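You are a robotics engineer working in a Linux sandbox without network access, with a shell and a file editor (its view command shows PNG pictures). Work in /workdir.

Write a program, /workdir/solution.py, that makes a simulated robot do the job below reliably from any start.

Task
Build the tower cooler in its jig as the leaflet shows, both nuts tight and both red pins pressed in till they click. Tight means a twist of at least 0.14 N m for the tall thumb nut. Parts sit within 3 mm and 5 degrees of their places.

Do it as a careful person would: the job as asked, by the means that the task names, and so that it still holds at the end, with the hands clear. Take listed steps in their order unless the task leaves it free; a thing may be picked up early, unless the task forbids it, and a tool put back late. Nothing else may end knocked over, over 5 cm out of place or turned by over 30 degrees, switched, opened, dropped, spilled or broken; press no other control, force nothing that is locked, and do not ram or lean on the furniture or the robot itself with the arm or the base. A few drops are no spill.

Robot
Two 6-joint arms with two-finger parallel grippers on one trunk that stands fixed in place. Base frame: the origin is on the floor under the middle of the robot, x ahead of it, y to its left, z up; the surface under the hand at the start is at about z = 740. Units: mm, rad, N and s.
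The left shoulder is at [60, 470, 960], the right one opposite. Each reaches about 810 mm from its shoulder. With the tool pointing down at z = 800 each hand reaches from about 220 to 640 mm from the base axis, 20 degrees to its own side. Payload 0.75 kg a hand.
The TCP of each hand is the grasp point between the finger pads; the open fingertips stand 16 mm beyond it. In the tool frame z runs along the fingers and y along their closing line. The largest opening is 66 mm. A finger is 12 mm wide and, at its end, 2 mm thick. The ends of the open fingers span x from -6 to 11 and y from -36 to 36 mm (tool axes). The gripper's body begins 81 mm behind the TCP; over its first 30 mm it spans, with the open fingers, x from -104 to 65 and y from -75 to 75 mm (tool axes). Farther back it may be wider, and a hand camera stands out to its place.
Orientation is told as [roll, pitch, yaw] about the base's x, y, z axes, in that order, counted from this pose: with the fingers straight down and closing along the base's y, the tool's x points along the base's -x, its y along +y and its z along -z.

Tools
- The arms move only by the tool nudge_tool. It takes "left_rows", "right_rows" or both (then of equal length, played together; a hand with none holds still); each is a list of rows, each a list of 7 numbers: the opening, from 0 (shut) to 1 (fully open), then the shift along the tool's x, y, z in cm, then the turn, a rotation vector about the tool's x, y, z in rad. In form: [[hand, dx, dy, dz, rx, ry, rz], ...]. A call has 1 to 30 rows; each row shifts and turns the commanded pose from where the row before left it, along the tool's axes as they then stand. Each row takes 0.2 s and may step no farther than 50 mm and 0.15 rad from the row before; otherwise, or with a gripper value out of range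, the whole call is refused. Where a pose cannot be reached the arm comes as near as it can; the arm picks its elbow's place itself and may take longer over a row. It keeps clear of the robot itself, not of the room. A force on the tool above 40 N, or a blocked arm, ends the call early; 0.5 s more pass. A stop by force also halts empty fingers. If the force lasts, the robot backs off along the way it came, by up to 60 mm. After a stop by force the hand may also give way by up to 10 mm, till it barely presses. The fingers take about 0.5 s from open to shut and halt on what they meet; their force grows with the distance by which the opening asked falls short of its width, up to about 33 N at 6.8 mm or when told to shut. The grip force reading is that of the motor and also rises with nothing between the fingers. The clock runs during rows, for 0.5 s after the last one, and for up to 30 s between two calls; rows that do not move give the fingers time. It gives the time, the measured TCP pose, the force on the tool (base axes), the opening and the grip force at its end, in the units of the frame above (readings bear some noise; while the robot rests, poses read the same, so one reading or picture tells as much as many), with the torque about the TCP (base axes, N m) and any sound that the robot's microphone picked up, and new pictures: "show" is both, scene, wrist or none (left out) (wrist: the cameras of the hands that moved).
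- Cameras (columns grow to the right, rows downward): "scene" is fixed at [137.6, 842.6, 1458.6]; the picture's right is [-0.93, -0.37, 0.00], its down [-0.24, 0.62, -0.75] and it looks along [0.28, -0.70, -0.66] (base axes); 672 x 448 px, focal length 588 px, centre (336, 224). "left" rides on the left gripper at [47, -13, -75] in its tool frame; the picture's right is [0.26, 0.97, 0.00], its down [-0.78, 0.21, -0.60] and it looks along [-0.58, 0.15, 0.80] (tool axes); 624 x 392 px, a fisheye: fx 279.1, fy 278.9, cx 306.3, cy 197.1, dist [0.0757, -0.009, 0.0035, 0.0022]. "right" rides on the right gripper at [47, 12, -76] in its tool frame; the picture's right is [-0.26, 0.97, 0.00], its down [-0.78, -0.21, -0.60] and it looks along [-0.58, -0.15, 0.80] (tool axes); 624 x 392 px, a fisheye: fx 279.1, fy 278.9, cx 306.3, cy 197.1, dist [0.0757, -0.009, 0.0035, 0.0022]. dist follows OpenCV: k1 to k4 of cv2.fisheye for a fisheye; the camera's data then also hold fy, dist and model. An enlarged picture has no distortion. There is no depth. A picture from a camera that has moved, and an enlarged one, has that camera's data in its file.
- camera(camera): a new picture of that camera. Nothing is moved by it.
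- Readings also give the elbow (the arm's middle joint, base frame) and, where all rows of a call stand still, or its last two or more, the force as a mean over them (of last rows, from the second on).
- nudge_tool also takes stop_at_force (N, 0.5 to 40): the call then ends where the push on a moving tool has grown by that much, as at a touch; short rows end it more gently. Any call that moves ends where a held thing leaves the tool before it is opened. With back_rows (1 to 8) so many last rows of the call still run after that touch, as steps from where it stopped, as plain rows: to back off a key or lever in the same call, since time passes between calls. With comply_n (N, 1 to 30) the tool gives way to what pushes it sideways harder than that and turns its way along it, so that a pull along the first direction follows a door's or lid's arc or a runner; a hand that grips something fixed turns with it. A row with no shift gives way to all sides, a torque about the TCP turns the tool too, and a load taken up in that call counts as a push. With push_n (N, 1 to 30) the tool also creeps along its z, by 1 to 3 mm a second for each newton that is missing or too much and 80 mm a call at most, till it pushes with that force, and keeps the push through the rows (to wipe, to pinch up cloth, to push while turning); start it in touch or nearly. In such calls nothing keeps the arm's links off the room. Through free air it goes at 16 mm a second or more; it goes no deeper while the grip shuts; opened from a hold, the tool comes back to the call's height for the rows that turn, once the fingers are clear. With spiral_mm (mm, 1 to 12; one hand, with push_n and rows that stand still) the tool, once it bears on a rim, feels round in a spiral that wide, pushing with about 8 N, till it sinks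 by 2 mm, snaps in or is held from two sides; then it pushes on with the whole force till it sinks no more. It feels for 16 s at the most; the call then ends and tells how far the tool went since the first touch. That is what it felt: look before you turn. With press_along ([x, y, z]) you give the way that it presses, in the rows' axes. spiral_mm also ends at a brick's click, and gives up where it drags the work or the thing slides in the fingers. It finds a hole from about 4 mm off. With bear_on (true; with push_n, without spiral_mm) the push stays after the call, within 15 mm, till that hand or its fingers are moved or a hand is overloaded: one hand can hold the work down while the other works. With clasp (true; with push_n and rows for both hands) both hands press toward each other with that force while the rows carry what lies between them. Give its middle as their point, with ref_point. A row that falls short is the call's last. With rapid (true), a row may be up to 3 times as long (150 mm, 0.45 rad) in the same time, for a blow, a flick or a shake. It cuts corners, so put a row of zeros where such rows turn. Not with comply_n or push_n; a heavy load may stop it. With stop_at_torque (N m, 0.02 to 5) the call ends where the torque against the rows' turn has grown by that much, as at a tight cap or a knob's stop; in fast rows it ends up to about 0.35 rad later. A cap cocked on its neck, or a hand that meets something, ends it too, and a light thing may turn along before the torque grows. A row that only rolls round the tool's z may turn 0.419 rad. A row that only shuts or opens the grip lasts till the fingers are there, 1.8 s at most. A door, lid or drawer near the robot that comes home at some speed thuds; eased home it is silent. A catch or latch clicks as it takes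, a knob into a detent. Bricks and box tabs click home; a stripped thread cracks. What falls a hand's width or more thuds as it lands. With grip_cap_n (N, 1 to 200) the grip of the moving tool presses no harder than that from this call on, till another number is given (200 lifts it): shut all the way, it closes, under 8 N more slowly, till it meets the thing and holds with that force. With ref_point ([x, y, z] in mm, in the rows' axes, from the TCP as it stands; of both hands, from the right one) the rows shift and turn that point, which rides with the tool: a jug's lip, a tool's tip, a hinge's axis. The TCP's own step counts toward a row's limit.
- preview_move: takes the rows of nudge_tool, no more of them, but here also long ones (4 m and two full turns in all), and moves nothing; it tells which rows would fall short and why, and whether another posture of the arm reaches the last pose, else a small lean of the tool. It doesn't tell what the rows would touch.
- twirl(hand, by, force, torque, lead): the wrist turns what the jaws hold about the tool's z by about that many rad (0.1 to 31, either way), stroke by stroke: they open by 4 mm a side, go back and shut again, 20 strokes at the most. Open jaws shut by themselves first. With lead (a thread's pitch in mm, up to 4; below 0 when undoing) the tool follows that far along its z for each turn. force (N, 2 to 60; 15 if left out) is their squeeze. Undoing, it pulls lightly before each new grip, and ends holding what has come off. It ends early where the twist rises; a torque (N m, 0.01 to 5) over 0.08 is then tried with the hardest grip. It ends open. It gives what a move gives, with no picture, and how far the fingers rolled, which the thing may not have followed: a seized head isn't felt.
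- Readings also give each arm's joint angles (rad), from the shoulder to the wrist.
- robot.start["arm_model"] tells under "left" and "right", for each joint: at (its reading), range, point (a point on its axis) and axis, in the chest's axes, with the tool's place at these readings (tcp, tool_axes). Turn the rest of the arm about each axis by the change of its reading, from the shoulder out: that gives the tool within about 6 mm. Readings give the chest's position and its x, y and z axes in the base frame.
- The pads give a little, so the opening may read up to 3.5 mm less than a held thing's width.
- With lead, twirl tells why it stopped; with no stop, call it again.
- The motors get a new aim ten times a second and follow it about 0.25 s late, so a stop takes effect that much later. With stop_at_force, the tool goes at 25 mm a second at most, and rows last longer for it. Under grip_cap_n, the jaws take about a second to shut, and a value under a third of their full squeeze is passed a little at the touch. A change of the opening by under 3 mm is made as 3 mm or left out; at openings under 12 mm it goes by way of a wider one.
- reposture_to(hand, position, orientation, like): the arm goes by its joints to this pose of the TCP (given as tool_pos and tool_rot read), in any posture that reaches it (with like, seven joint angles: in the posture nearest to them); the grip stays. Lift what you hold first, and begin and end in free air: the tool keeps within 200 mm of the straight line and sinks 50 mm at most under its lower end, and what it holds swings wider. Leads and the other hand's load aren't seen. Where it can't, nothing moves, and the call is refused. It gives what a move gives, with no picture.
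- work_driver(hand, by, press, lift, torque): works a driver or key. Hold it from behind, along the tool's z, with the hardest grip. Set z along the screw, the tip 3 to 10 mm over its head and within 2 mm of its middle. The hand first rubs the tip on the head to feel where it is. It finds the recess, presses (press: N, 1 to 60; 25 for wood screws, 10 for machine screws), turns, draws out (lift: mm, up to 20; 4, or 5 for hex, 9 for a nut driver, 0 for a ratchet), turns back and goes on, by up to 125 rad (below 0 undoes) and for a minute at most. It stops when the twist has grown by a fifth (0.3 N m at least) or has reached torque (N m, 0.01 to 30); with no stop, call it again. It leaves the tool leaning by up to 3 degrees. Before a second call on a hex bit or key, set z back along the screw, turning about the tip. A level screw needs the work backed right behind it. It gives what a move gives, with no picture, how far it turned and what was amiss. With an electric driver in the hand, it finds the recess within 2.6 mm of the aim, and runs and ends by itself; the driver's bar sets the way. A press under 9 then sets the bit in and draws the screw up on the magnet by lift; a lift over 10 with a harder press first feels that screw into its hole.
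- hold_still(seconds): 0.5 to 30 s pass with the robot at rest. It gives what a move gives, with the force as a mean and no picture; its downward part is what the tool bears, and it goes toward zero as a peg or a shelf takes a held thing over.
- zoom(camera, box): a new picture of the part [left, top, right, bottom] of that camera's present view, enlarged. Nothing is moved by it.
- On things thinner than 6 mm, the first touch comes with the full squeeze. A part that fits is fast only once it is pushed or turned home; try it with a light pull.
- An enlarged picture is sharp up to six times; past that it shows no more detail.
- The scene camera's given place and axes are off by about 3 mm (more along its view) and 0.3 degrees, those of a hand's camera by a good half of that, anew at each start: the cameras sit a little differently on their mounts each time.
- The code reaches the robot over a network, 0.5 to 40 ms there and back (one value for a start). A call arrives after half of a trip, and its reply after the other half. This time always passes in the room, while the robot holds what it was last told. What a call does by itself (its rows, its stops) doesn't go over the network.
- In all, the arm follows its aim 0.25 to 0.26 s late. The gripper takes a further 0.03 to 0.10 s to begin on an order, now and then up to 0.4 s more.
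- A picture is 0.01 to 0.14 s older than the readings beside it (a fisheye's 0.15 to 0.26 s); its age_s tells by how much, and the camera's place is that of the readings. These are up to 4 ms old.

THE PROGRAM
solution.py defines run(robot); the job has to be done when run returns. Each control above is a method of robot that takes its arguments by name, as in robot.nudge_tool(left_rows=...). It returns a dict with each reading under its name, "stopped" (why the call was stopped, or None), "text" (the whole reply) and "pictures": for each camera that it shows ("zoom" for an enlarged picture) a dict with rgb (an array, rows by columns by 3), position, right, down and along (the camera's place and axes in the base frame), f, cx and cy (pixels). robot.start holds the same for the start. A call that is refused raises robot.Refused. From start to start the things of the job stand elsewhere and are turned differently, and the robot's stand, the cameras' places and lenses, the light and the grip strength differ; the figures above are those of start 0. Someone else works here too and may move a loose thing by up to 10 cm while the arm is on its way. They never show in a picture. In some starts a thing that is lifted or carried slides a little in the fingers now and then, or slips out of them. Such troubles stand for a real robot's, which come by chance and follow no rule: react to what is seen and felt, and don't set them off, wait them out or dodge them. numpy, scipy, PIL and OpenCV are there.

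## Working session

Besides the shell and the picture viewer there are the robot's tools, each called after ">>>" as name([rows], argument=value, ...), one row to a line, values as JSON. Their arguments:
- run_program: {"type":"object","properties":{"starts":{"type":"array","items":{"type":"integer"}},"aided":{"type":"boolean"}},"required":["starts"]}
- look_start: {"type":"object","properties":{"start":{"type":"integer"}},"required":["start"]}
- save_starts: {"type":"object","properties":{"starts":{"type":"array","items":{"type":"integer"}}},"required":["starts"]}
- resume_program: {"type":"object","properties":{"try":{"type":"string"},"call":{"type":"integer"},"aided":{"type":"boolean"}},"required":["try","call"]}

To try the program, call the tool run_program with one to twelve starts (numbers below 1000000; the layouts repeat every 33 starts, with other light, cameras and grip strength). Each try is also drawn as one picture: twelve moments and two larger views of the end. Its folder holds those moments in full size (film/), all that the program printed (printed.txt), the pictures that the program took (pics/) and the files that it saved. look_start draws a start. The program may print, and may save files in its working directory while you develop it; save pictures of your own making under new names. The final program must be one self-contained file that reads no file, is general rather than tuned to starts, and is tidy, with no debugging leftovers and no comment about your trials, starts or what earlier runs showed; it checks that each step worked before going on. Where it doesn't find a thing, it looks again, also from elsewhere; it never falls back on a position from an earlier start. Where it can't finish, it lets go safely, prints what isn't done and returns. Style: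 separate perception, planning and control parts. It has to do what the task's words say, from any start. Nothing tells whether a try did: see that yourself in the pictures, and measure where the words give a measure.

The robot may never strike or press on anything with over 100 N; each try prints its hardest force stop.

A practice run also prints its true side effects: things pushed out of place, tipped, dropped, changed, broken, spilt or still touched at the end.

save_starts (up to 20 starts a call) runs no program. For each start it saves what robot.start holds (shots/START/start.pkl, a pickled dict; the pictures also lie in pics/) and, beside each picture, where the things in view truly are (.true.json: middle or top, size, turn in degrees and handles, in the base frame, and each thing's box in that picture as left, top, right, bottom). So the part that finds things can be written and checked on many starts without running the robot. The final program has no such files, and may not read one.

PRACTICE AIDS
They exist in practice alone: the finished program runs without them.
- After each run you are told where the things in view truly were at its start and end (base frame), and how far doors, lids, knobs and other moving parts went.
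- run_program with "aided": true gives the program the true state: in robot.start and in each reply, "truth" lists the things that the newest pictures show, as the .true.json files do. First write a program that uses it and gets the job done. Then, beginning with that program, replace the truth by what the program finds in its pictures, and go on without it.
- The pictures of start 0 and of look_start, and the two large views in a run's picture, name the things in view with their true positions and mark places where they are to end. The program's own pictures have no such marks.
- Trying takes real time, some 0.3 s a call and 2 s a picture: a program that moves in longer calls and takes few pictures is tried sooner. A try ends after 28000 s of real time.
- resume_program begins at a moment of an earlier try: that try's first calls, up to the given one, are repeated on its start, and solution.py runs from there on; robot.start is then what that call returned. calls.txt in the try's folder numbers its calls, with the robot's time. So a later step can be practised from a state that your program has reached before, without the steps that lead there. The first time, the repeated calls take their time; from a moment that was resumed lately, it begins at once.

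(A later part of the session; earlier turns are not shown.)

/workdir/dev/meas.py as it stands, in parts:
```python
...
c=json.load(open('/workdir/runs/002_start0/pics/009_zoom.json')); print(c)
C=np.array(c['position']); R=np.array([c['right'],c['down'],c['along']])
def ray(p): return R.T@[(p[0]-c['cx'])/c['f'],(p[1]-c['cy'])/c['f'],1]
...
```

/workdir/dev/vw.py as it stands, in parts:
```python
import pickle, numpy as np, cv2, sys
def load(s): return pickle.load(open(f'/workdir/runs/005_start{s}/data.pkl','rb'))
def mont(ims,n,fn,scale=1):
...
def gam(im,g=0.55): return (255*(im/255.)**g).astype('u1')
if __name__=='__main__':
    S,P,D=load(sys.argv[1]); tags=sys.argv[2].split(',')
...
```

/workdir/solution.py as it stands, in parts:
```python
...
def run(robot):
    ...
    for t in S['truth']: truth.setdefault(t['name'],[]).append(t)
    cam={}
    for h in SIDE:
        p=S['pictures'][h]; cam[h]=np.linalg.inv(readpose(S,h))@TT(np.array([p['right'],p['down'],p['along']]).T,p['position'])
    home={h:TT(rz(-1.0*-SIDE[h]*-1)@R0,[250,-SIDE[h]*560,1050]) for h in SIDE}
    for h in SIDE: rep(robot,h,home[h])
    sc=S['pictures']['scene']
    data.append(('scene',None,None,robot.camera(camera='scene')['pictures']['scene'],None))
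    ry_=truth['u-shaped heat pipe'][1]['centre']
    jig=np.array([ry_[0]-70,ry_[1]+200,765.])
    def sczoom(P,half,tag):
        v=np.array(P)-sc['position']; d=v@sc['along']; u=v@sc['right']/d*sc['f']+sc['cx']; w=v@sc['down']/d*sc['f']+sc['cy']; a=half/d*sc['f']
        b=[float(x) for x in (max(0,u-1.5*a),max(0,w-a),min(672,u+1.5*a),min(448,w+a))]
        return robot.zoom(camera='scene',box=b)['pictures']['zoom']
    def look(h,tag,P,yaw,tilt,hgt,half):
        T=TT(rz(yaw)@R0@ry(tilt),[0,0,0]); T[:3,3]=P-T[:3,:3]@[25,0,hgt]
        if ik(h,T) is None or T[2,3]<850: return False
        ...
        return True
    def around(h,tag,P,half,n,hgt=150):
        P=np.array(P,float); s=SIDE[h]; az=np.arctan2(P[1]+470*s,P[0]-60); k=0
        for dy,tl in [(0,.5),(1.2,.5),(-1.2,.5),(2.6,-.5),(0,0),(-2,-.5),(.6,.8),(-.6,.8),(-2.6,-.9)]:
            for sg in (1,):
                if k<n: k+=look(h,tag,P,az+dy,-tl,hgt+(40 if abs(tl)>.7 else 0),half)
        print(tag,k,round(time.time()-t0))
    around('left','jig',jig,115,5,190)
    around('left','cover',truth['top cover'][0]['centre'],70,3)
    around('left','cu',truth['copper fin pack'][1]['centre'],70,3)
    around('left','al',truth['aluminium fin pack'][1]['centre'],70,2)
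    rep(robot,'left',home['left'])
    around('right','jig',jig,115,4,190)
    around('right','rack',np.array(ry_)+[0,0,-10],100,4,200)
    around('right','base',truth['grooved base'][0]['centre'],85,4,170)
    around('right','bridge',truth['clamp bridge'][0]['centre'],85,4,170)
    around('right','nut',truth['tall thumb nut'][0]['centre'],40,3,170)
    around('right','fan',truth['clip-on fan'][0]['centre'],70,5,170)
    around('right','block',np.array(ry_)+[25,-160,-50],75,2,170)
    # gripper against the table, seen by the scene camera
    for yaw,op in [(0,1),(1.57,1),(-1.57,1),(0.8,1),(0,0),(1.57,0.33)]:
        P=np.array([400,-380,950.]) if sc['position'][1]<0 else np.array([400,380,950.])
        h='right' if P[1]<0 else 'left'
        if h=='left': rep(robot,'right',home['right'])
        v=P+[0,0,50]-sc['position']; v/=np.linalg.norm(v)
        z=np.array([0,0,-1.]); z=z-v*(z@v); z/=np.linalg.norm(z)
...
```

```bash
cd /workdir; mkdir -p src; cat > src/a_geometry.py <<'EOF'
import itertools

import cv2
import numpy as np
from scipy.spatial import ConvexHull
from scipy.spatial.transform import Rotation

cv2.setNumThreads(1)

# =====================================================================================
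# Geometry (mm, rad; a pose is a 4 x 4 matrix)
# =====================================================================================

TABLE = 740.0
UP = np.array([0.0, 0.0, 1.0])
rad = np.radians


def rot_x(a):
    c, s = np.cos(a), np.sin(a)
    return np.array([[1.0, 0, 0], [0, c, -s], [0, s, c]])


def rot_y(a):
    c, s = np.cos(a), np.sin(a)
    return np.array([[c, 0, s], [0, 1.0, 0], [-s, 0, c]])


def rot_z(a):
    c, s = np.cos(a), np.sin(a)
    return np.array([[c, -s, 0], [s, c, 0], [0, 0, 1.0]])


def rot_vec(v):
    return cv2.Rodrigues(np.asarray(v, float))[0]


def vec_of(R):
    return Rotation.from_matrix(R).as_rotvec()


def pose(R=None, p=(0, 0, 0)):
    T = np.eye(4)
    if R is not None:
        T[:3, :3] = R
    T[:3, 3] = p
    return T


def shift(x=0.0, y=0.0, z=0.0):
    return pose(None, (x, y, z))


def inv(T):
    return pose(T[:3, :3].T, -T[:3, :3].T @ T[:3, 3])


def carry(T, points):
    return np.asarray(points) @ T[:3, :3].T + T[:3, 3]


def step(v):
    """The pose of a small step: a shift and a rotation vector."""
    return pose(rot_vec(v[3:]), v[:3])


def gap(A, B):
    """The step, in A's axes, that leads from A to B."""
    D = inv(A) @ B
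    return np.r_[D[:3, 3], vec_of(D[:3, :3])]


def blend(A, B, t):
    return A @ step(gap(A, B) * t)


def skew(v):
    return np.array([[0, -v[2], v[1]], [v[2], 0, -v[0]], [-v[1], v[0], 0]])


def adjoint(T):
    """Turns a step told in T's own axes into one told in the axes that T is given in."""
    R = T[:3, :3]
    return np.block([[R, skew(T[:3, 3]) @ R], [np.zeros((3, 3)), R]])


def norm(v):
    return float(np.linalg.norm(v))


def unit(v):
    return np.asarray(v, float) / (np.linalg.norm(v, axis=-1, keepdims=True) + 1e-12)


def wrap(a):
    return (a + np.pi) % (2 * np.pi) - np.pi


def across(axis):
    """Two unit vectors at right angles to the axis and to each other."""
    u = unit(np.cross(axis, (1.0, 0, 0) if abs(axis[0]) < 0.9 else (0, 1.0, 0)))
    return u, np.cross(axis, u)


def spread(shift_mm, turn_deg):
    """The covariance of a step with these standard deviations."""
    return np.diag(np.r_[np.ones(3) * shift_mm, rad(np.ones(3) * turn_deg)] ** 2)


class Shape:
    """A rigid body: convex solids that hide and block, and the outlines that a camera sees."""

    FACES = 14

    def __init__(self):
        self.hulls, self.lines, self.rods = [], [], []

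    def hull(self, points):
        self.hulls.append(np.asarray(points, float))
        return self

    def line(self, *points):
        self.lines += [(a, b) for a, b in zip(points, points[1:])]
        return self

    def prism(self, outline, axis, lo, hi, open_below=False, drawn=True):
        """A convex outline pushed along an axis; open_below leaves out its lowest edges."""
        a, b = (np.insert(np.array(outline, float), axis, v, axis=1) for v in (lo, hi))
        floor = min(a[:, 2].min(), b[:, 2].min())
        for p, q in zip(np.r_[a, b, a], np.r_[np.roll(a, 1, 0), np.roll(b, 1, 0), b]):
            if drawn and not (open_below and max(p[2], q[2]) < floor + 1e-6):
                self.line(p, q)
        return self.hull(np.r_[a, b])

    def box(self, x, y, z, **how):
        """Each extent is a pair of limits, or a half width about the middle."""
        x, y, z = ((-v, v) if np.isscalar(v) else v for v in (x, y, z))
        return self.prism([(x[0], y[0]), (x[1], y[0]), (x[1], y[1]), (x[0], y[1])], 2, *z, **how)

    def ring(self, centre, radius, axis=(0, 0, 1.0), sides=16):
        u, v = across(unit(axis))
        a = np.linspace(0, 2 * np.pi, sides + 1)[:, None]
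        radius = radius / np.cos(np.pi / sides)
        return self.line(*(np.array(centre) + radius * (np.cos(a) * u + np.sin(a) * v)))

    def rod(self, a, b, radius, end_radius=None):
        """A cylinder or cone, whose outline depends on the view."""
        a, b = np.array(a, float), np.array(b, float)
        end_radius = radius if end_radius is None else end_radius
        self.rods.append(np.r_[a, b, radius, end_radius])
        u, v = across(unit(b - a))
        t = np.linspace(0, 2 * np.pi, 12, endpoint=False)[:, None]
        ring = np.cos(t) * u + np.sin(t) * v
        return self.hull(np.r_[a + radius * ring, b + end_radius * ring])

    def add(self, other, T):
        self.hulls += [carry(T, h) for h in other.hulls]
        self.lines += [(carry(T, a), carry(T, b)) for a, b in other.lines]
        self.rods += [np.r_[carry(T, r[:3]), carry(T, r[3:6]), r[6:]] for r in other.rods]
        return self

    def done(self):
        """Work out the face planes, the bounds and a cloud of points on the surface."""
        self.segments = np.array(self.lines, float).reshape(-1, 2, 3)
        self.planes = np.tile([0, 0, 0, -1e4], (len(self.hulls), self.FACES, 1)).astype(float)
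        cloud = []
        for planes, corners in zip(self.planes, self.hulls):
            hull = ConvexHull(corners)
            faces = hull.equations[np.unique(hull.equations.round(2) + 0.0, axis=0, return_index=True)[1]]
            planes[:len(faces)] = faces[:self.FACES]
            pairs = np.unique(np.sort(hull.simplices[:, [0, 1, 1, 2, 2, 0]].reshape(-1, 2)), axis=0)
            cloud += [np.linspace(a, b, int(norm(b - a) / 3) + 2) for a, b in corners[pairs]]
        cloud = np.concatenate(cloud)
        self.cloud = cloud[np.unique((cloud / 3.5).round(), axis=0, return_index=True)[1]]
        self.corners = np.concatenate(self.hulls)
        self.lows = np.array([h.min(0) for h in self.hulls])
        self.highs = np.array([h.max(0) for h in self.hulls])
        self.middle = (self.lows.min(0) + self.highs.max(0)) / 2
        self.radius = float(np.linalg.norm(self.corners - self.middle, axis=1).max())
        return self

    def outline(self, eye):
        """All straight pieces of edges and of the rods' contours, seen from the eye."""
        if not self.rods:
            return self.segments
        rods = np.array(self.rods)
        a, b = rods[:, :3], rods[:, 3:6]
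        axis = unit(b - a)
        to_eye = eye - a - axis * ((eye - a) * axis).sum(1, keepdims=True)
        away = np.linalg.norm(to_eye, axis=1, keepdims=True) + 1e-9
        taper = (rods[:, 7:] - rods[:, 6:7]) / np.linalg.norm(b - a, axis=1, keepdims=True)
        c = np.clip((rods[:, 6:7] + taper * ((eye - a) * axis).sum(1, keepdims=True)) / away, -1, 1)
        sides = [(c * to_eye + s * np.sqrt(1 - c * c) * np.cross(axis, to_eye)) / away for s in (1, -1)]
        pieces = [np.stack([a + rods[:, 6:7] * n, b + rods[:, 7:] * n], 1) for n in sides]
        return np.concatenate([self.segments, *pieces])

    def hides(self, eye, points, margin=-0.2):
        """Which of the points the solids, grown by the margin, hide from the eye."""
        hidden = np.zeros(len(points), bool)
        rays = points - eye
        rays[np.abs(rays) < 1e-6] = 1e-6
        t0 = (self.lows[:, None] - margin - eye) / rays
        t1 = (self.highs[:, None] + margin - eye) / rays
        enter, leave = np.minimum(t0, t1).max(2), np.maximum(t0, t1).min(2)
        solid, ray = np.nonzero((enter < leave) & (enter < 1) & (leave > 0))
        if len(ray):
            planes = self.planes[solid]
            height = planes[..., :3] @ eye + planes[..., 3] - margin
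            slope = np.einsum("ijk,ik->ij", planes[..., :3], rays[ray])
            slope[np.abs(slope) < 1e-9] = 1e-9
            t = -height / slope
            enter = np.where(slope < 0, t, 0).max(1)
            leave = np.where(slope > 0, t, 1).min(1)
            hidden[ray[np.maximum(enter, 0) < np.minimum(leave, 1)]] = True
        return hidden

    def distance(self, points, limit):
        """About the least distance of the points from the solids, up to the limit."""
        points = points[((points > self.lows.min(0) - limit) & (points < self.highs.max(0) + limit)).all(1)]
        near = ((points > self.lows[:, None] - limit) & (points < self.highs[:, None] + limit)).all(2)
        solid, point = np.nonzero(near)
        if not len(point):
            return limit
        planes = self.planes[solid]
        heights = np.einsum("ijk,ik->ij", planes[..., :3], points[point]) + planes[..., 3]
        boxed = np.maximum(self.lows[solid] - points[point], points[point] - self.highs[solid])
        outside = np.where(boxed.max(1) > 0, np.linalg.norm(np.maximum(boxed, 0), axis=1), -np.inf)
        return min(limit, float(np.maximum(heights.max(1), outside).min()))
EOF
cat > src/d_edges.py <<'EOF'


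# =====================================================================================
# Perception: fitting shapes to the edges of a picture
# =====================================================================================

class View:
    """A pinhole picture. `at` is where its camera is thought to be, in the base frame."""

    BINS = 8

    def __init__(self, picture, at):
        self.rgb = picture["rgb"]
        self.f, self.centre = picture["f"], np.array([picture["cx"], picture["cy"]]) - 0.5
        self.size = np.array(self.rgb.shape[1::-1])
        self.at = at
        self.screens = []
        self.tone = cv2.GaussianBlur(np.sqrt((self.rgb.astype(np.float32) + 6) / 261), (0, 0), 0.8)
        self._maps = {}

    def pixels(self, points):
        """Where points, given in the camera's axes, show."""
        return points[..., :2] / np.maximum(points[..., 2:], 1.0) * self.f + self.centre

    def project(self, points):
        return self.pixels(carry(inv(self.at), points))

    def inside(self, uv, border=3):
        return ((uv > border) & (uv < self.size - 1 - border)).all(-1)

    def on_level(self, uv, z):
        """The point at height z that shows at the pixel."""
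        ray = np.insert((np.asarray(uv, float) - self.centre) / self.f, 2, 1.0, axis=-1) @ self.at[:3, :3].T
        return self.at[:3, 3] + ray * (z - self.at[2, 3]) / np.minimum(ray[..., 2:], -0.05)

    def edge_maps(self, scale):
        """For each edge direction, how clearly such an edge passes near each coarse pixel."""
        if scale not in self._maps:
            tone = cv2.resize(self.tone, None, fx=1 / scale, fy=1 / scale, interpolation=cv2.INTER_AREA)
            gx, gy = (cv2.Sobel(tone, cv2.CV_32F, *d, scale=1 / 8) for d in ((1, 0), (0, 1)))
            c, s = (gx * gx - gy * gy).sum(2), 2 * (gx * gy).sum(2)
            power = np.hypot(c, s) + 1e-9
            clear = power / (power + 0.035 ** 2)
            maps = []
            for a in np.arange(self.BINS) * 2 * np.pi / self.BINS:
                agree = np.maximum((c * np.float32(np.cos(a)) + s * np.float32(np.sin(a))) / power, 0)
                response = cv2.GaussianBlur(clear * agree ** 3, (0, 0), 0.8)
                maps.append(response - 0.6 * cv2.GaussianBlur(response, (0, 0), 4))
            self._maps[scale] = np.array(maps)
        return self._maps[scale]


def edge_samples(view, shape, T, others=(), count=500, pitch=3.0):
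    """Points on the shape's visible outline (its own axes), their pixels and the edge normals.

    T is the shape's pose in the camera's axes; `others` lists (shape, pose, margin) in those axes."""
    eye = inv(T)[:3, 3]
    pieces = shape.outline(eye)
    ends = carry(T, pieces)
    length = np.linalg.norm(np.diff(view.pixels(ends), axis=1)[:, 0], axis=1)
    length = np.minimum(length, 1500) * (ends[..., 2].min(1) > 15)
    total = np.cumsum(length)
    marks = np.arange(0.5, total[-1], max(pitch, total[-1] / (3 * count)))
    index = np.searchsorted(total, marks)
    t = 1 - (total[index] - marks) / length[index]
    along = pieces[index, 1] - pieces[index, 0]
    points = pieces[index, 0] + t[:, None] * along
    seen = carry(T, points)
    uv = view.pixels(seen)
    keep = np.flatnonzero(view.inside(uv))
    keep = keep[~shape.hides(eye, points[keep])]
    for other, U, margin in (*view.screens, *others):
        if len(keep):
            back = inv(U)
            keep = keep[~other.hides(back[:3, 3], carry(back, seen[keep]), margin)]
    if len(keep) > count:
        keep = keep[np.linspace(0, len(keep) - 1, count).astype(int)]
    tangent = unit(view.pixels(carry(T, points[keep] + 0.01 * unit(along[keep]))) - uv[keep])
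    return points[keep], uv[keep], tangent[:, ::-1] * (1, -1), (index[keep], t[keep])


def edge_peaks(view, uv, normals, reach, most=4):
    """The offsets and strengths of the clearest edges across each sample."""
    offsets = np.arange(-reach - 2, reach + 3, dtype=float)
    profile = 0
    for side in (-1.3, 0, 1.3):
        at = (uv + side * normals[:, ::-1] * (1, -1))[:, None] + offsets[:, None] * normals[:, None]
        profile = profile + cv2.remap(view.tone, at.astype(np.float32), None, cv2.INTER_LINEAR,
                                      borderMode=cv2.BORDER_REPLICATE)
    slope = np.linalg.norm(profile[:, 2:] - profile[:, :-2], axis=2) / 6
    before, here, after = slope[:, :-2], slope[:, 1:-1], slope[:, 2:]
    strength = np.where((here > before) & (here >= after), here, 0)
    place = offsets[2:-2] + np.clip(0.5 * (before - after) / np.minimum(before - 2 * here + after, -1e-6), -.5, .5)
    best = np.argsort(-strength, axis=1)[:, :most]
    strength = np.take_along_axis(strength, best, 1) ** 2
    return np.take_along_axis(place, best, 1), strength / (strength + 0.02 ** 2)


def edge_slopes(view, T, points, normals):
    """How far each sample moves across its edge for a small step of the shape."""
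    seen = carry(T, points)
    g = np.c_[normals, -(normals * seen[:, :2]).sum(1) / seen[:, 2]] * view.f / seen[:, 2:] @ T[:3, :3]
    return np.c_[g, np.cross(points, g)]


class Fit:
    """A fitted pose in the camera's axes, what the picture tells of it, and how well it matches."""

    def __init__(self, T, info=None, score=0.0, samples=0):
        self.T, self.score, self.samples = T, score, samples
        self.info = np.zeros((6, 6)) if info is None else info


def fit_edges(view, shape, T, doubt, others=(), reach=8, prior=None):
    """Move the shape from T, within the covariance `doubt`, till its outline lies on the picture's edges."""
    prior = T if prior is None else prior
    pull = np.linalg.inv(doubt)
    for window in [r for r in (24, 12, 6) if r < 1.5 * reach] + [3]:
        points, uv, normals, _ = edge_samples(view, shape, T, others)
        if len(points) < 12:
            return Fit(T)
        place, strength = edge_peaks(view, uv, normals, window + 1)
        for sigma in window * np.array([0.6, 0.45, 0.33, 0.25, 0.25]):
            moved = ((view.pixels(carry(T, points)) - uv) * normals).sum(1)
            miss = place - moved[:, None]
            weight = strength * np.exp(-0.5 * (miss / sigma) ** 2)
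            share = weight / (weight.sum(1, keepdims=True) + 0.15)
            J = edge_slopes(view, T, points, normals)
            trust = min(1.0, 60 / len(points)) / max(sigma, 0.75) ** 2
            info = J.T @ (J * share.sum(1)[:, None]) * trust
            push = J.T @ (share * miss).sum(1) * trust
            T = T @ step(np.linalg.solve(info + pull, push - pull @ gap(prior, T)))
    return Fit(T, info, float((strength * np.exp(-0.5 * (miss / 1.1) ** 2)).max(1).mean()), len(points))


def slide_match(view, uv, normals, reach, scale):
    """The best shift of the samples within reach (pixels) on the coarse edge maps, and its score."""
    maps = view.edge_maps(scale)
    r = int(np.ceil(reach / scale))
    bins = np.round(np.arctan2(normals[:, 1], normals[:, 0]) * view.BINS / np.pi).astype(int) % view.BINS
    xy = np.round((uv + 0.5) / scale - 0.5).astype(int)
    lo, hi = xy.min(0) - r, xy.max(0) + r + 1
    size = np.array(maps.shape[:0:-1])
    a, b = np.maximum(lo, 0), np.minimum(hi, size)
    patch = np.zeros((view.BINS, *(hi - lo)[::-1]), np.float32)
    patch[:, a[1] - lo[1]:b[1] - lo[1], a[0] - lo[0]:b[0] - lo[0]] = maps[:, a[1]:b[1], a[0]:b[0]]
    windows = np.lib.stride_tricks.sliding_window_view(patch, (2 * r + 1, 2 * r + 1), (1, 2))
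    total = windows[bins, xy[:, 1] - lo[1] - r, xy[:, 0] - lo[0] - r].mean(0)
    row, col = np.unravel_index(total.argmax(), total.shape)
    return np.array([col - r, row - r]) * scale, float(total[row, col])
EOF
cat > dev/lib.py <<'EOF'
import glob, os, pickle, sys, time
os.environ['OPENBLAS_NUM_THREADS']='1'
for _f in sorted(glob.glob('/workdir/src/*.py')): exec(compile(open(_f).read(),_f,'exec'))
np.set_printoptions(precision=2,suppress=True,linewidth=200)
def mont(ims,n,fn,scale=1):
    H=max(i.shape[0] for i in ims); W=max(i.shape[1] for i in ims)
    ims=[np.pad(i,((0,H-i.shape[0]),(0,W-i.shape[1]),(0,0))) for i in ims]
    while len(ims)%n: ims.append(ims[0]*0)
    m=np.vstack([np.hstack(ims[i:i+n]) for i in range(0,len(ims),n)])
    if scale!=1: m=cv2.resize(m,None,fx=scale,fy=scale,interpolation=cv2.INTER_AREA if scale<1 else cv2.INTER_CUBIC)
    cv2.imwrite(fn,m[...,::-1])
def gam(im,g=0.6): return (255*(im/255.)**g).astype('u1')
def campose(p): 
    R=np.array([p['right'],p['down'],p['along']]).T; u,_,v=np.linalg.svd(R); return pose(u@v,p['position'])
def draw(im,view,shape,T,others=(),col=(255,0,255),k=1):
    P,uv,n,_=edge_samples(view,shape,T,others,count=1500,pitch=4/k)
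    for u in (uv+.5)*k-.5:
        x,y=int(round(u[0])),int(round(u[1])); im[y,x]=col
    return im
def load5(s): return pickle.load(open(f'/workdir/runs/005_start{s}/data.pkl','rb'))
EOF
cat > dev/shapes0.py <<'EOF'
from lib import *
def mirror(S,half):
    return S.add(half,pose()).add(half,pose(rot_z(np.pi)))
def jig(p):
    h=Shape()
    h.prism([(p['s0'],p['pz']),(p['s1'],p['pz']),(p['s1'],p['sz']),(p['s0']+p['sc'],p['sz']),(p['s0'],p['sz']-p['sd'])],1,-p['sy'],p['sy'])
    h.prism([(p['w0'],p['pz']),(p['w1'],p['pz']),(p['w1'],p['wz']),(p['w0'],p['wz'])],0,-p['wx'],p['wx'])
    c,d,z,g=p['tc'],p['td'],p['tz'],p['g']
    for a,b,ca,cb in [(-p['wx'],-16-g,0,c),(-16+g,-g,c,c),(g,16-g,c,c),(16+g,p['wx'],c,0)]:
        o=[(a,p['pz']),(b,p['pz'])]+([(b,z-d)] if cb else [])+[(b-cb,z),(a+ca,z)]+([(a,z-d)] if ca else [])
        h.prism(o,1,p['t0'],p['w0'])
    h.box(p['bx'],(p['py'],p['by']),(0,p['bz']))
    return mirror(Shape(),h).box(p['px'],p['py'],(0,p['pz']))
JIG=dict(px=80,py=55,pz=6,s0=66.6,s1=76,sz=14,sc=3,sd=4,sy=14,w0=36.7,w1=41.5,wz=47,wx=27,tc=2,td=4,tz=46,g=3.4,t0=20.6,bx=12,by=78,bz=2)
def pack(p):
    S=Shape().box(p['x'],45,(0,p['z']))
    for x in (-1,0,1):
        for y in (-1,1): S.ring((x*p['hx'],y*p['hy'],p['z']),p['r'])
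    return S
PACK=dict(x=25,z=9,hx=16,hy=33,r=3.6)
def cover(p):
    S=pack(p)
    for x in (-1,1):
        S.ring((x*p['qx'],0,p['z']),p['qr'])
        for y in (-1,1): S.rod((x*p['qx'],y*p['qy'],p['z']),(x*p['qx'],y*p['qy'],p['z1']),p['pr']).rod((x*p['qx'],y*p['qy'],p['z1']),(x*p['qx'],y*p['qy'],16),p['pr'],1.)
    return S
COVER=dict(x=25,z=8,hx=16,hy=33,r=3.6,qx=17,qy=15,qr=2.8,pr=2.4,z1=13)
def base(p):
    S=Shape().box(p['cx'],20,(0,p['cz']),drawn=False)
    h=Shape().box((p['cx'],66),p['sy'],(0,p['sz']))
    x=p['stx']; h.rod((x,0,p['sz']),(x,0,30),p['r']).ring((x,0,31),p['r']-.7)
    g,z,c,d=p['g'],p['rz'],p['c'],p['d']
    for a,b,ca,cb in [(g,16-g,c,c),(16+g,p['cx'],c,0)]:
        o=[(a,p['cz']),(b,p['cz'])]+([(b,z-d)] if cb else [])+[(b-cb,z),(a+ca,z),(a,z-d)]
        h.prism(o,1,-20,20)
    for y in (20,-20): h.line((0,y,0),(p['cx'],y,0),(p['cx'],y,p['cz']))
    return mirror(S,h)
BASE=dict(cx=25,cz=8,sy=12,sz=3,stx=55,r=2.5,g=3.4,rz=12,c=1.2,d=1.5)
def bridge(p):
    S=Shape().box(66,p['y'],(p['z0'],p['z1']))
    h=Shape().box((p['f0'],p['f1']),p['fy'],(0,p['z0'])).ring((p['hx'],0,p['z1']),p['r'])
    S.box(p['bx'],p['by'],(p['z1'],p['bz']))
    return mirror(S,h)
BRIDGE=dict(y=15,z0=12,z1=16,f0=46,f1=66,fy=12,hx=55,r=3.5,bx=20,by=13,bz=36)
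def fan(p):
    # origin under the middle of the frame; the lip points along -x
    S=Shape().box(p['t'],30,(0,p['z0'])).box((-p['lx'],p['l1']),p['ly'],(p['z1'],p['z2'])).box((p['n0'],p['l1']),p['ly'],(p['z0'],p['z1']),drawn=False)
    S.box((p['b0'],p['b1']),p['by'],(p['z2'],p['bz']))
    for y in (-1,0,1): S.ring((-p['hx'],y*p['hy'],p['z2']),p['r'])
    for x in (-1,1): S.ring((x*p['t'],0,30),p['R'],(1,0,0),32)
    return S
FAN=dict(t=7.5,z0=60,lx=25,l1=7.5,ly=21,z1=63,z2=66,n0=-7.5,b0=1.5,b1=7.5,by=13,bz=82,hx=17,hy=15,r=2.8,R=28)
def nut(p):
    S=Shape().rod((0,0,0),(0,0,p['z']),p['r']).ring((0,0,0),p['r']).rod((0,0,p['z']+.8),(0,0,32.2),p['R'])
    S.ring((0,0,p['z']+.8),p['R']).ring((0,0,32.2),p['R']).ring((0,0,33),p['h']).ring((0,0,0),p['h'])
    return S
NUT=dict(z=19,r=6.5,R=10.7,h=3)
def pipe(p):
    S=Shape(); z=p['z']; b=p['b']; y=p['y']
    for s in (-1,1):
        S.rod((0,s*y,3+b),(0,s*y,z),p['r']).rod((0,s*y,z),(0,s*y,p['top']),p['r'],p['tr'])
        arc=[(0,s*(y-b+b*np.sin(a)),3+b-b*np.cos(a)) for a in np.linspace(0,np.pi/2,4)]
        for u,v in zip(arc,arc[1:]): S.rod(u,v,p['r'])
    return S.rod((0,b-y,3),(0,y-b,3),p['r'])
PIPE=dict(z=100,b=12,y=33,r=3,top=109,tr=.8)
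def rack(p):
    h=Shape().box(p['wx'],(p['w0'],p['w1']),(p['pz'],p['wz'])).box(12,(p['py'],p['by']),(0,2))
    g=p['g']
    for a,b in [(-p['wx'],-37-g),(-37+g,-g),(g,37-g),(37+g,p['wx'])]: h.box((a,b),(p['t0'],p['w0']),(p['pz'],p['tz']))
    S=mirror(Shape(),h).box(p['px'],p['py'],(0,p['pz']))
    for x in ('x0','x1','x2'): S.add(pipe(p),shift(p[x],0,p['pz']))
    return S
RACK=dict(px=50,py=45,pz=4,wx=47,w0=37,w1=42,wz=34,by=68,g=4,t0=20,tz=34,x0=-37,x1=1,x2=37,**PIPE)
def block(p):
    h=Shape().box(12,(p['y'],p['by']),(0,2)).ring((0,p['hy'],p['z']),p['r'])
    return mirror(Shape(),h).box(p['x'],p['y'],(0,p['z']))
BLOCK=dict(x=12,y=37,z=14,hy=20,r=3,by=60)
def pin(p):
    S=Shape().rod((0,0,0),(0,0,p['z1']),p['tr'],p['r']).rod((0,0,p['z1']),(0,0,p['z']),p['r']).rod((0,0,p['z']+1),(0,0,p['top']-1),p['R'])
    return S.ring((0,0,p['z']+1),p['R']).ring((0,0,p['top']-1),p['R'])
PIN=dict(z1=4,tr=1,r=2.4,z=11,top=26,R=7.5)
EOF
cat > dev/shapefit.py <<'EOF'
from shapes0 import *
def coarse(view,S,Tw,reach=120,yaws=(-.12,-.08,-.04,0,.04,.08,.12),scales=(.94,1,1.06)):
    best=[]
    for y in yaws:
      for sc in scales:
        T=inv(view.at)@Tw@pose(rot_z(y)); T[:3,3]*=sc
        P,uv,n,_=edge_samples(view,S,T,count=200)
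        if len(P)<10: continue
        d,s=slide_match(view,uv,n,reach,4)
        m=carry(T,S.middle); a=unit(m); b=unit(np.r_[m[:2]/m[2]+d/view.f,1])
        best.append((s,pose(rot_vec(np.cross(a,b)))@T))
    best.sort(key=lambda b:-b[0])
    fs=[fit_edges(view,S,T,spread(8,4),reach=16) for s,T in best[:3]]
    return max(fs,key=lambda f:f.score)
def refine(fn,p,obs,fixed=(),iters=6,wins=(8,6,4,3,3,2,2)):
    keys=[k for k in p if k not in fixed]; p0=dict(p); p=dict(p)
    for win in wins:
        S=fn(p).done(); V=[]
        for k in keys:
            s=fn({**p,k:p[k]+1e-3}); s.segments=np.array(s.lines,float).reshape(-1,2,3); V.append(s)
        n=len(keys); H=np.eye(n)/3**2; g=np.array([p0[k]-p[k] for k in keys])/3**2; back=[]
        for o in obs:
            v,T=o['view'],o['T']
            P,uv,N,(idx,t)=edge_samples(v,S,T,o.get('others',()),count=1500)
            pl,st=edge_peaks(v,uv,N,win+1); sg=max(.7,win*.5)
            w=st*np.exp(-.5*(pl/sg)**2); sh=w/(w.sum(1,keepdims=True)+.15); r=(sh*pl).sum(1); W=sh.sum(1)
            J=edge_slopes(v,T,P,N); eye=inv(T)[:3,3]
            K=[]
            for s in V:
                pc=s.outline(eye); Q=pc[idx,0]+t[:,None]*(pc[idx,1]-pc[idx,0]); K.append(((Q-P)*J[:,:3]).sum(1)/1e-3)
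            K=np.array(K).T
            A=J.T@(J*W[:,None])+np.linalg.inv(spread(5,2)); B=J.T@(K*W[:,None]); Ai=np.linalg.inv(A)
            H+=K.T@(K*W[:,None])-B.T@Ai@B; g+=K.T@r-B.T@Ai@(J.T@r); back.append((Ai,B,J.T@r))
        d=np.linalg.solve(H,g)
        for k,x in zip(keys,d): p[k]+=x
        for o,(Ai,B,b) in zip(obs,back): o['T']=o['T']@step(Ai@(b-B@d))
    return p
def observations(tag,fn,p,starts=(0,1,7)):
    obs=[]; S=fn(p).done()
    for s in starts:
        S0,P0,D=load5(s); tr={}
        for t in S0['truth']: tr.setdefault(t['name'],[]).append(t)
        def on(t,dy): return pose(rot_z(rad(t['yaw'])+dy),(*t['centre'][:2],740))
        r=np.array(tr['u-shaped heat pipe'][1]['centre'])
        for i,d in enumerate(D):
            if d[0]!=tag or d[3]['f']<330: continue
            v=View(d[3],campose(d[3])); kw={}
            Ts={'jig':lambda:[shift(r[0]-71,r[1]+200,740)],'rack':lambda:[shift(r[0]-1,r[1],740)],'block':lambda:[shift(r[0]+25,r[1]-155,740)],
                'cu':lambda:[on(tr['copper fin pack'][1],np.pi/2)],'al':lambda:[on(tr['aluminium fin pack'][1],np.pi/2)],'cover':lambda:[on(tr['top cover'][0],np.pi/2)],
                'base':lambda:[on(tr['grooved base'][0],np.pi/2)],'bridge':lambda:[on(tr['clamp bridge'][0],np.pi/2)],
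                'fan':lambda:[on(tr['clip-on fan'][0],a)@shift(9,0,0) for a in (np.pi/2,-np.pi/2)],
                'nut':lambda:[shift(*tr['tall thumb nut'][0]['centre'])@pose(rot_z(a)@rot_y(np.pi/2))@shift(0,0,-16.5) for a in np.arange(0,6.28,.15)]}[tag]()
            if tag=='nut': kw=dict(yaws=(0,),scales=(1,),reach=200)
            f=max((coarse(v,S,T,**kw) for T in Ts),key=lambda f:f.score)
            obs.append(dict(view=v,T=f.T,s=s,i=i,score=f.score,r=d[2],h=d[1]))
    return obs
def show(fn,p,obs,name='a',n=3):
    S=fn(p).done()
    mont([draw(gam(o['view'].rgb),o['view'],S,o['T'],col=(255,0,255) ) for o in obs],n,f'/workdir/v/{name}.png')
if __name__=='__main__':
    for tag in sys.argv[1:]:
        fn,p={'jig':(jig,JIG),'cu':(pack,PACK),'al':(pack,PACK),'cover':(cover,COVER),'base':(base,BASE),'bridge':(bridge,BRIDGE),'fan':(fan,FAN),'nut':(nut,NUT),'rack':(rack,RACK),'block':(block,BLOCK)}[tag]
        t0=time.time(); obs=observations(tag,fn,p)
        fixed={'jig':('px',),'rack':('y','x0','x2','top'),'block':('by',)}.get(tag,())
        for k in range(2):
            p=refine(fn,p,obs,fixed); S=fn(p).done()
            for o in obs: f=fit_edges(o['view'],S,o['T'],spread(3,2)); o['T']=f.T; o['score']=f.score
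        print(tag,{k:round(float(v),2) for k,v in p.items()}); print(np.array([o['score'] for o in obs]),round(time.time()-t0))
        pickle.dump((p,[{k:v for k,v in o.items() if k!='view'} for o in obs]),open(f'/workdir/dev/fit_{tag}.pkl','wb'))
        show(fn,p,obs[::max(1,len(obs)//3)][:3],tag)
EOF
cd dev; python3 shapefit.py jig cu al cover base bridge fan nut rack block
```

```text
jig {'px': 80.0, 'py': 55.12, 'pz': 4.8, 's0': 66.86, 's1': 76.06, 'sz': 13.94, 'sc': 2.08, 'sd': 8.64, 'sy': 16.0, 'w0': 35.62, 'w1': 42.03, 'wz': 45.06, 'wx': 26.98, 'tc': 1.71, 'td': 2.93, 'tz': 45.06, 'g': 3.2, 't0': 20.55, 'bx': 11.59, 'by': 76.67, 'bz': 0.43}
[0.67 0.68 0.72 0.68 0.71 0.61 0.71 0.61 0.67 0.66 0.68 0.65 0.67 0.67 0.68 0.76 0.7  0.75 0.68 0.69 0.68 0.67 0.7  0.58 0.59 0.7  0.7 ] 10
cu {'x': 24.54, 'z': 7.59, 'hx': 15.58, 'hy': 32.35, 'r': 3.02}
[0.73 0.75 0.73 0.81 0.8  0.73 0.62 0.76 0.73] 1
al {'x': 24.81, 'z': 8.2, 'hx': 15.85, 'hy': 31.99, 'r': 3.33}
[0.93 0.94 0.92 0.78 0.95 0.32] 1
cover {'x': 24.89, 'z': 7.87, 'hx': 16.0, 'hy': 32.1, 'r': 3.55, 'qx': 16.99, 'qy': 15.03, 'qr': 2.84, 'pr': 2.46, 'z1': 12.98}
[0.94 0.89 0.88 0.91 0.91 0.91 0.84 0.87 0.81] 2
base {'cx': 25.32, 'cz': 9.23, 'sy': 11.55, 'sz': 3.48, 'stx': 56.23, 'r': 2.74, 'g': 3.07, 'rz': 14.24, 'c': 1.02, 'd': 2.81}
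[0.65 0.56 0.61 0.72 0.63 0.6  0.7  0.69 0.62 0.74 0.57 0.66] 3
bridge {'y': 14.83, 'z0': 10.65, 'z1': 15.41, 'f0': 46.05, 'f1': 66.05, 'fy': 11.94, 'hx': 56.04, 'r': 3.56, 'bx': 20.94, 'by': 13.96, 'bz': 35.64}
[0.74 0.68 0.83 0.73 0.77 0.78 0.82 0.68 0.56 0.66 0.59 0.71] 2
fan {'t': 7.47, 'z0': 60.29, 'lx': 25.9, 'l1': 7.58, 'ly': 22.4, 'z1': 63.97, 'z2': 64.02, 'n0': -7.5, 'b0': 0.89, 'b1': 7.6, 'by': 13.91, 'bz': 81.47, 'hx': 16.5, 'hy': 15.24, 'r': 2.93, 'R': 28.27}
[0.71 0.68 0.52 0.74 0.68 0.67 0.59 0.54 0.61 0.64 0.62 0.66 0.56 0.62 0.61] 4
nut {'z': 19.28, 'r': 6.83, 'R': 10.69, 'h': 3.21}
[0.57 0.58 0.48 0.56 0.58 0.54 0.37 0.44 0.55] 6
rack {'px': 50.8, 'py': 46.04, 'pz': 2.97, 'wx': 47.41, 'w0': 38.09, 'w1': 42.86, 'wz': 34.48, 'by': 67.87, 'g': 4.44, 't0': 20.91, 'tz': 34.17, 'x0': -37.0, 'x1': 1.13, 'x2': 37.0, 'z': 100.18, 'b': 10.43, 'y': 33.0, 'r': 2.68, 'top': 109.0, 'tr': 1.05}
[0.62 0.54 0.55 0.62 0.65 0.56 0.56 0.59 0.63 0.57 0.54 0.59] 11
block {'x': 12.49, 'y': 38.77, 'z': 15.51, 'hy': 21.38, 'r': 2.95, 'by': 60.0}
[0.81 0.78 0.83 0.77 0.83 0.72] 1
```

```bash
cd /workdir; python3 -c "
import cv2,numpy as np
cv2.imwrite('v/a.png',np.vstack([cv2.imread(f'v/{t}.png') for t in ('jig','base','fan')]))"
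```

```text
(no output)
```

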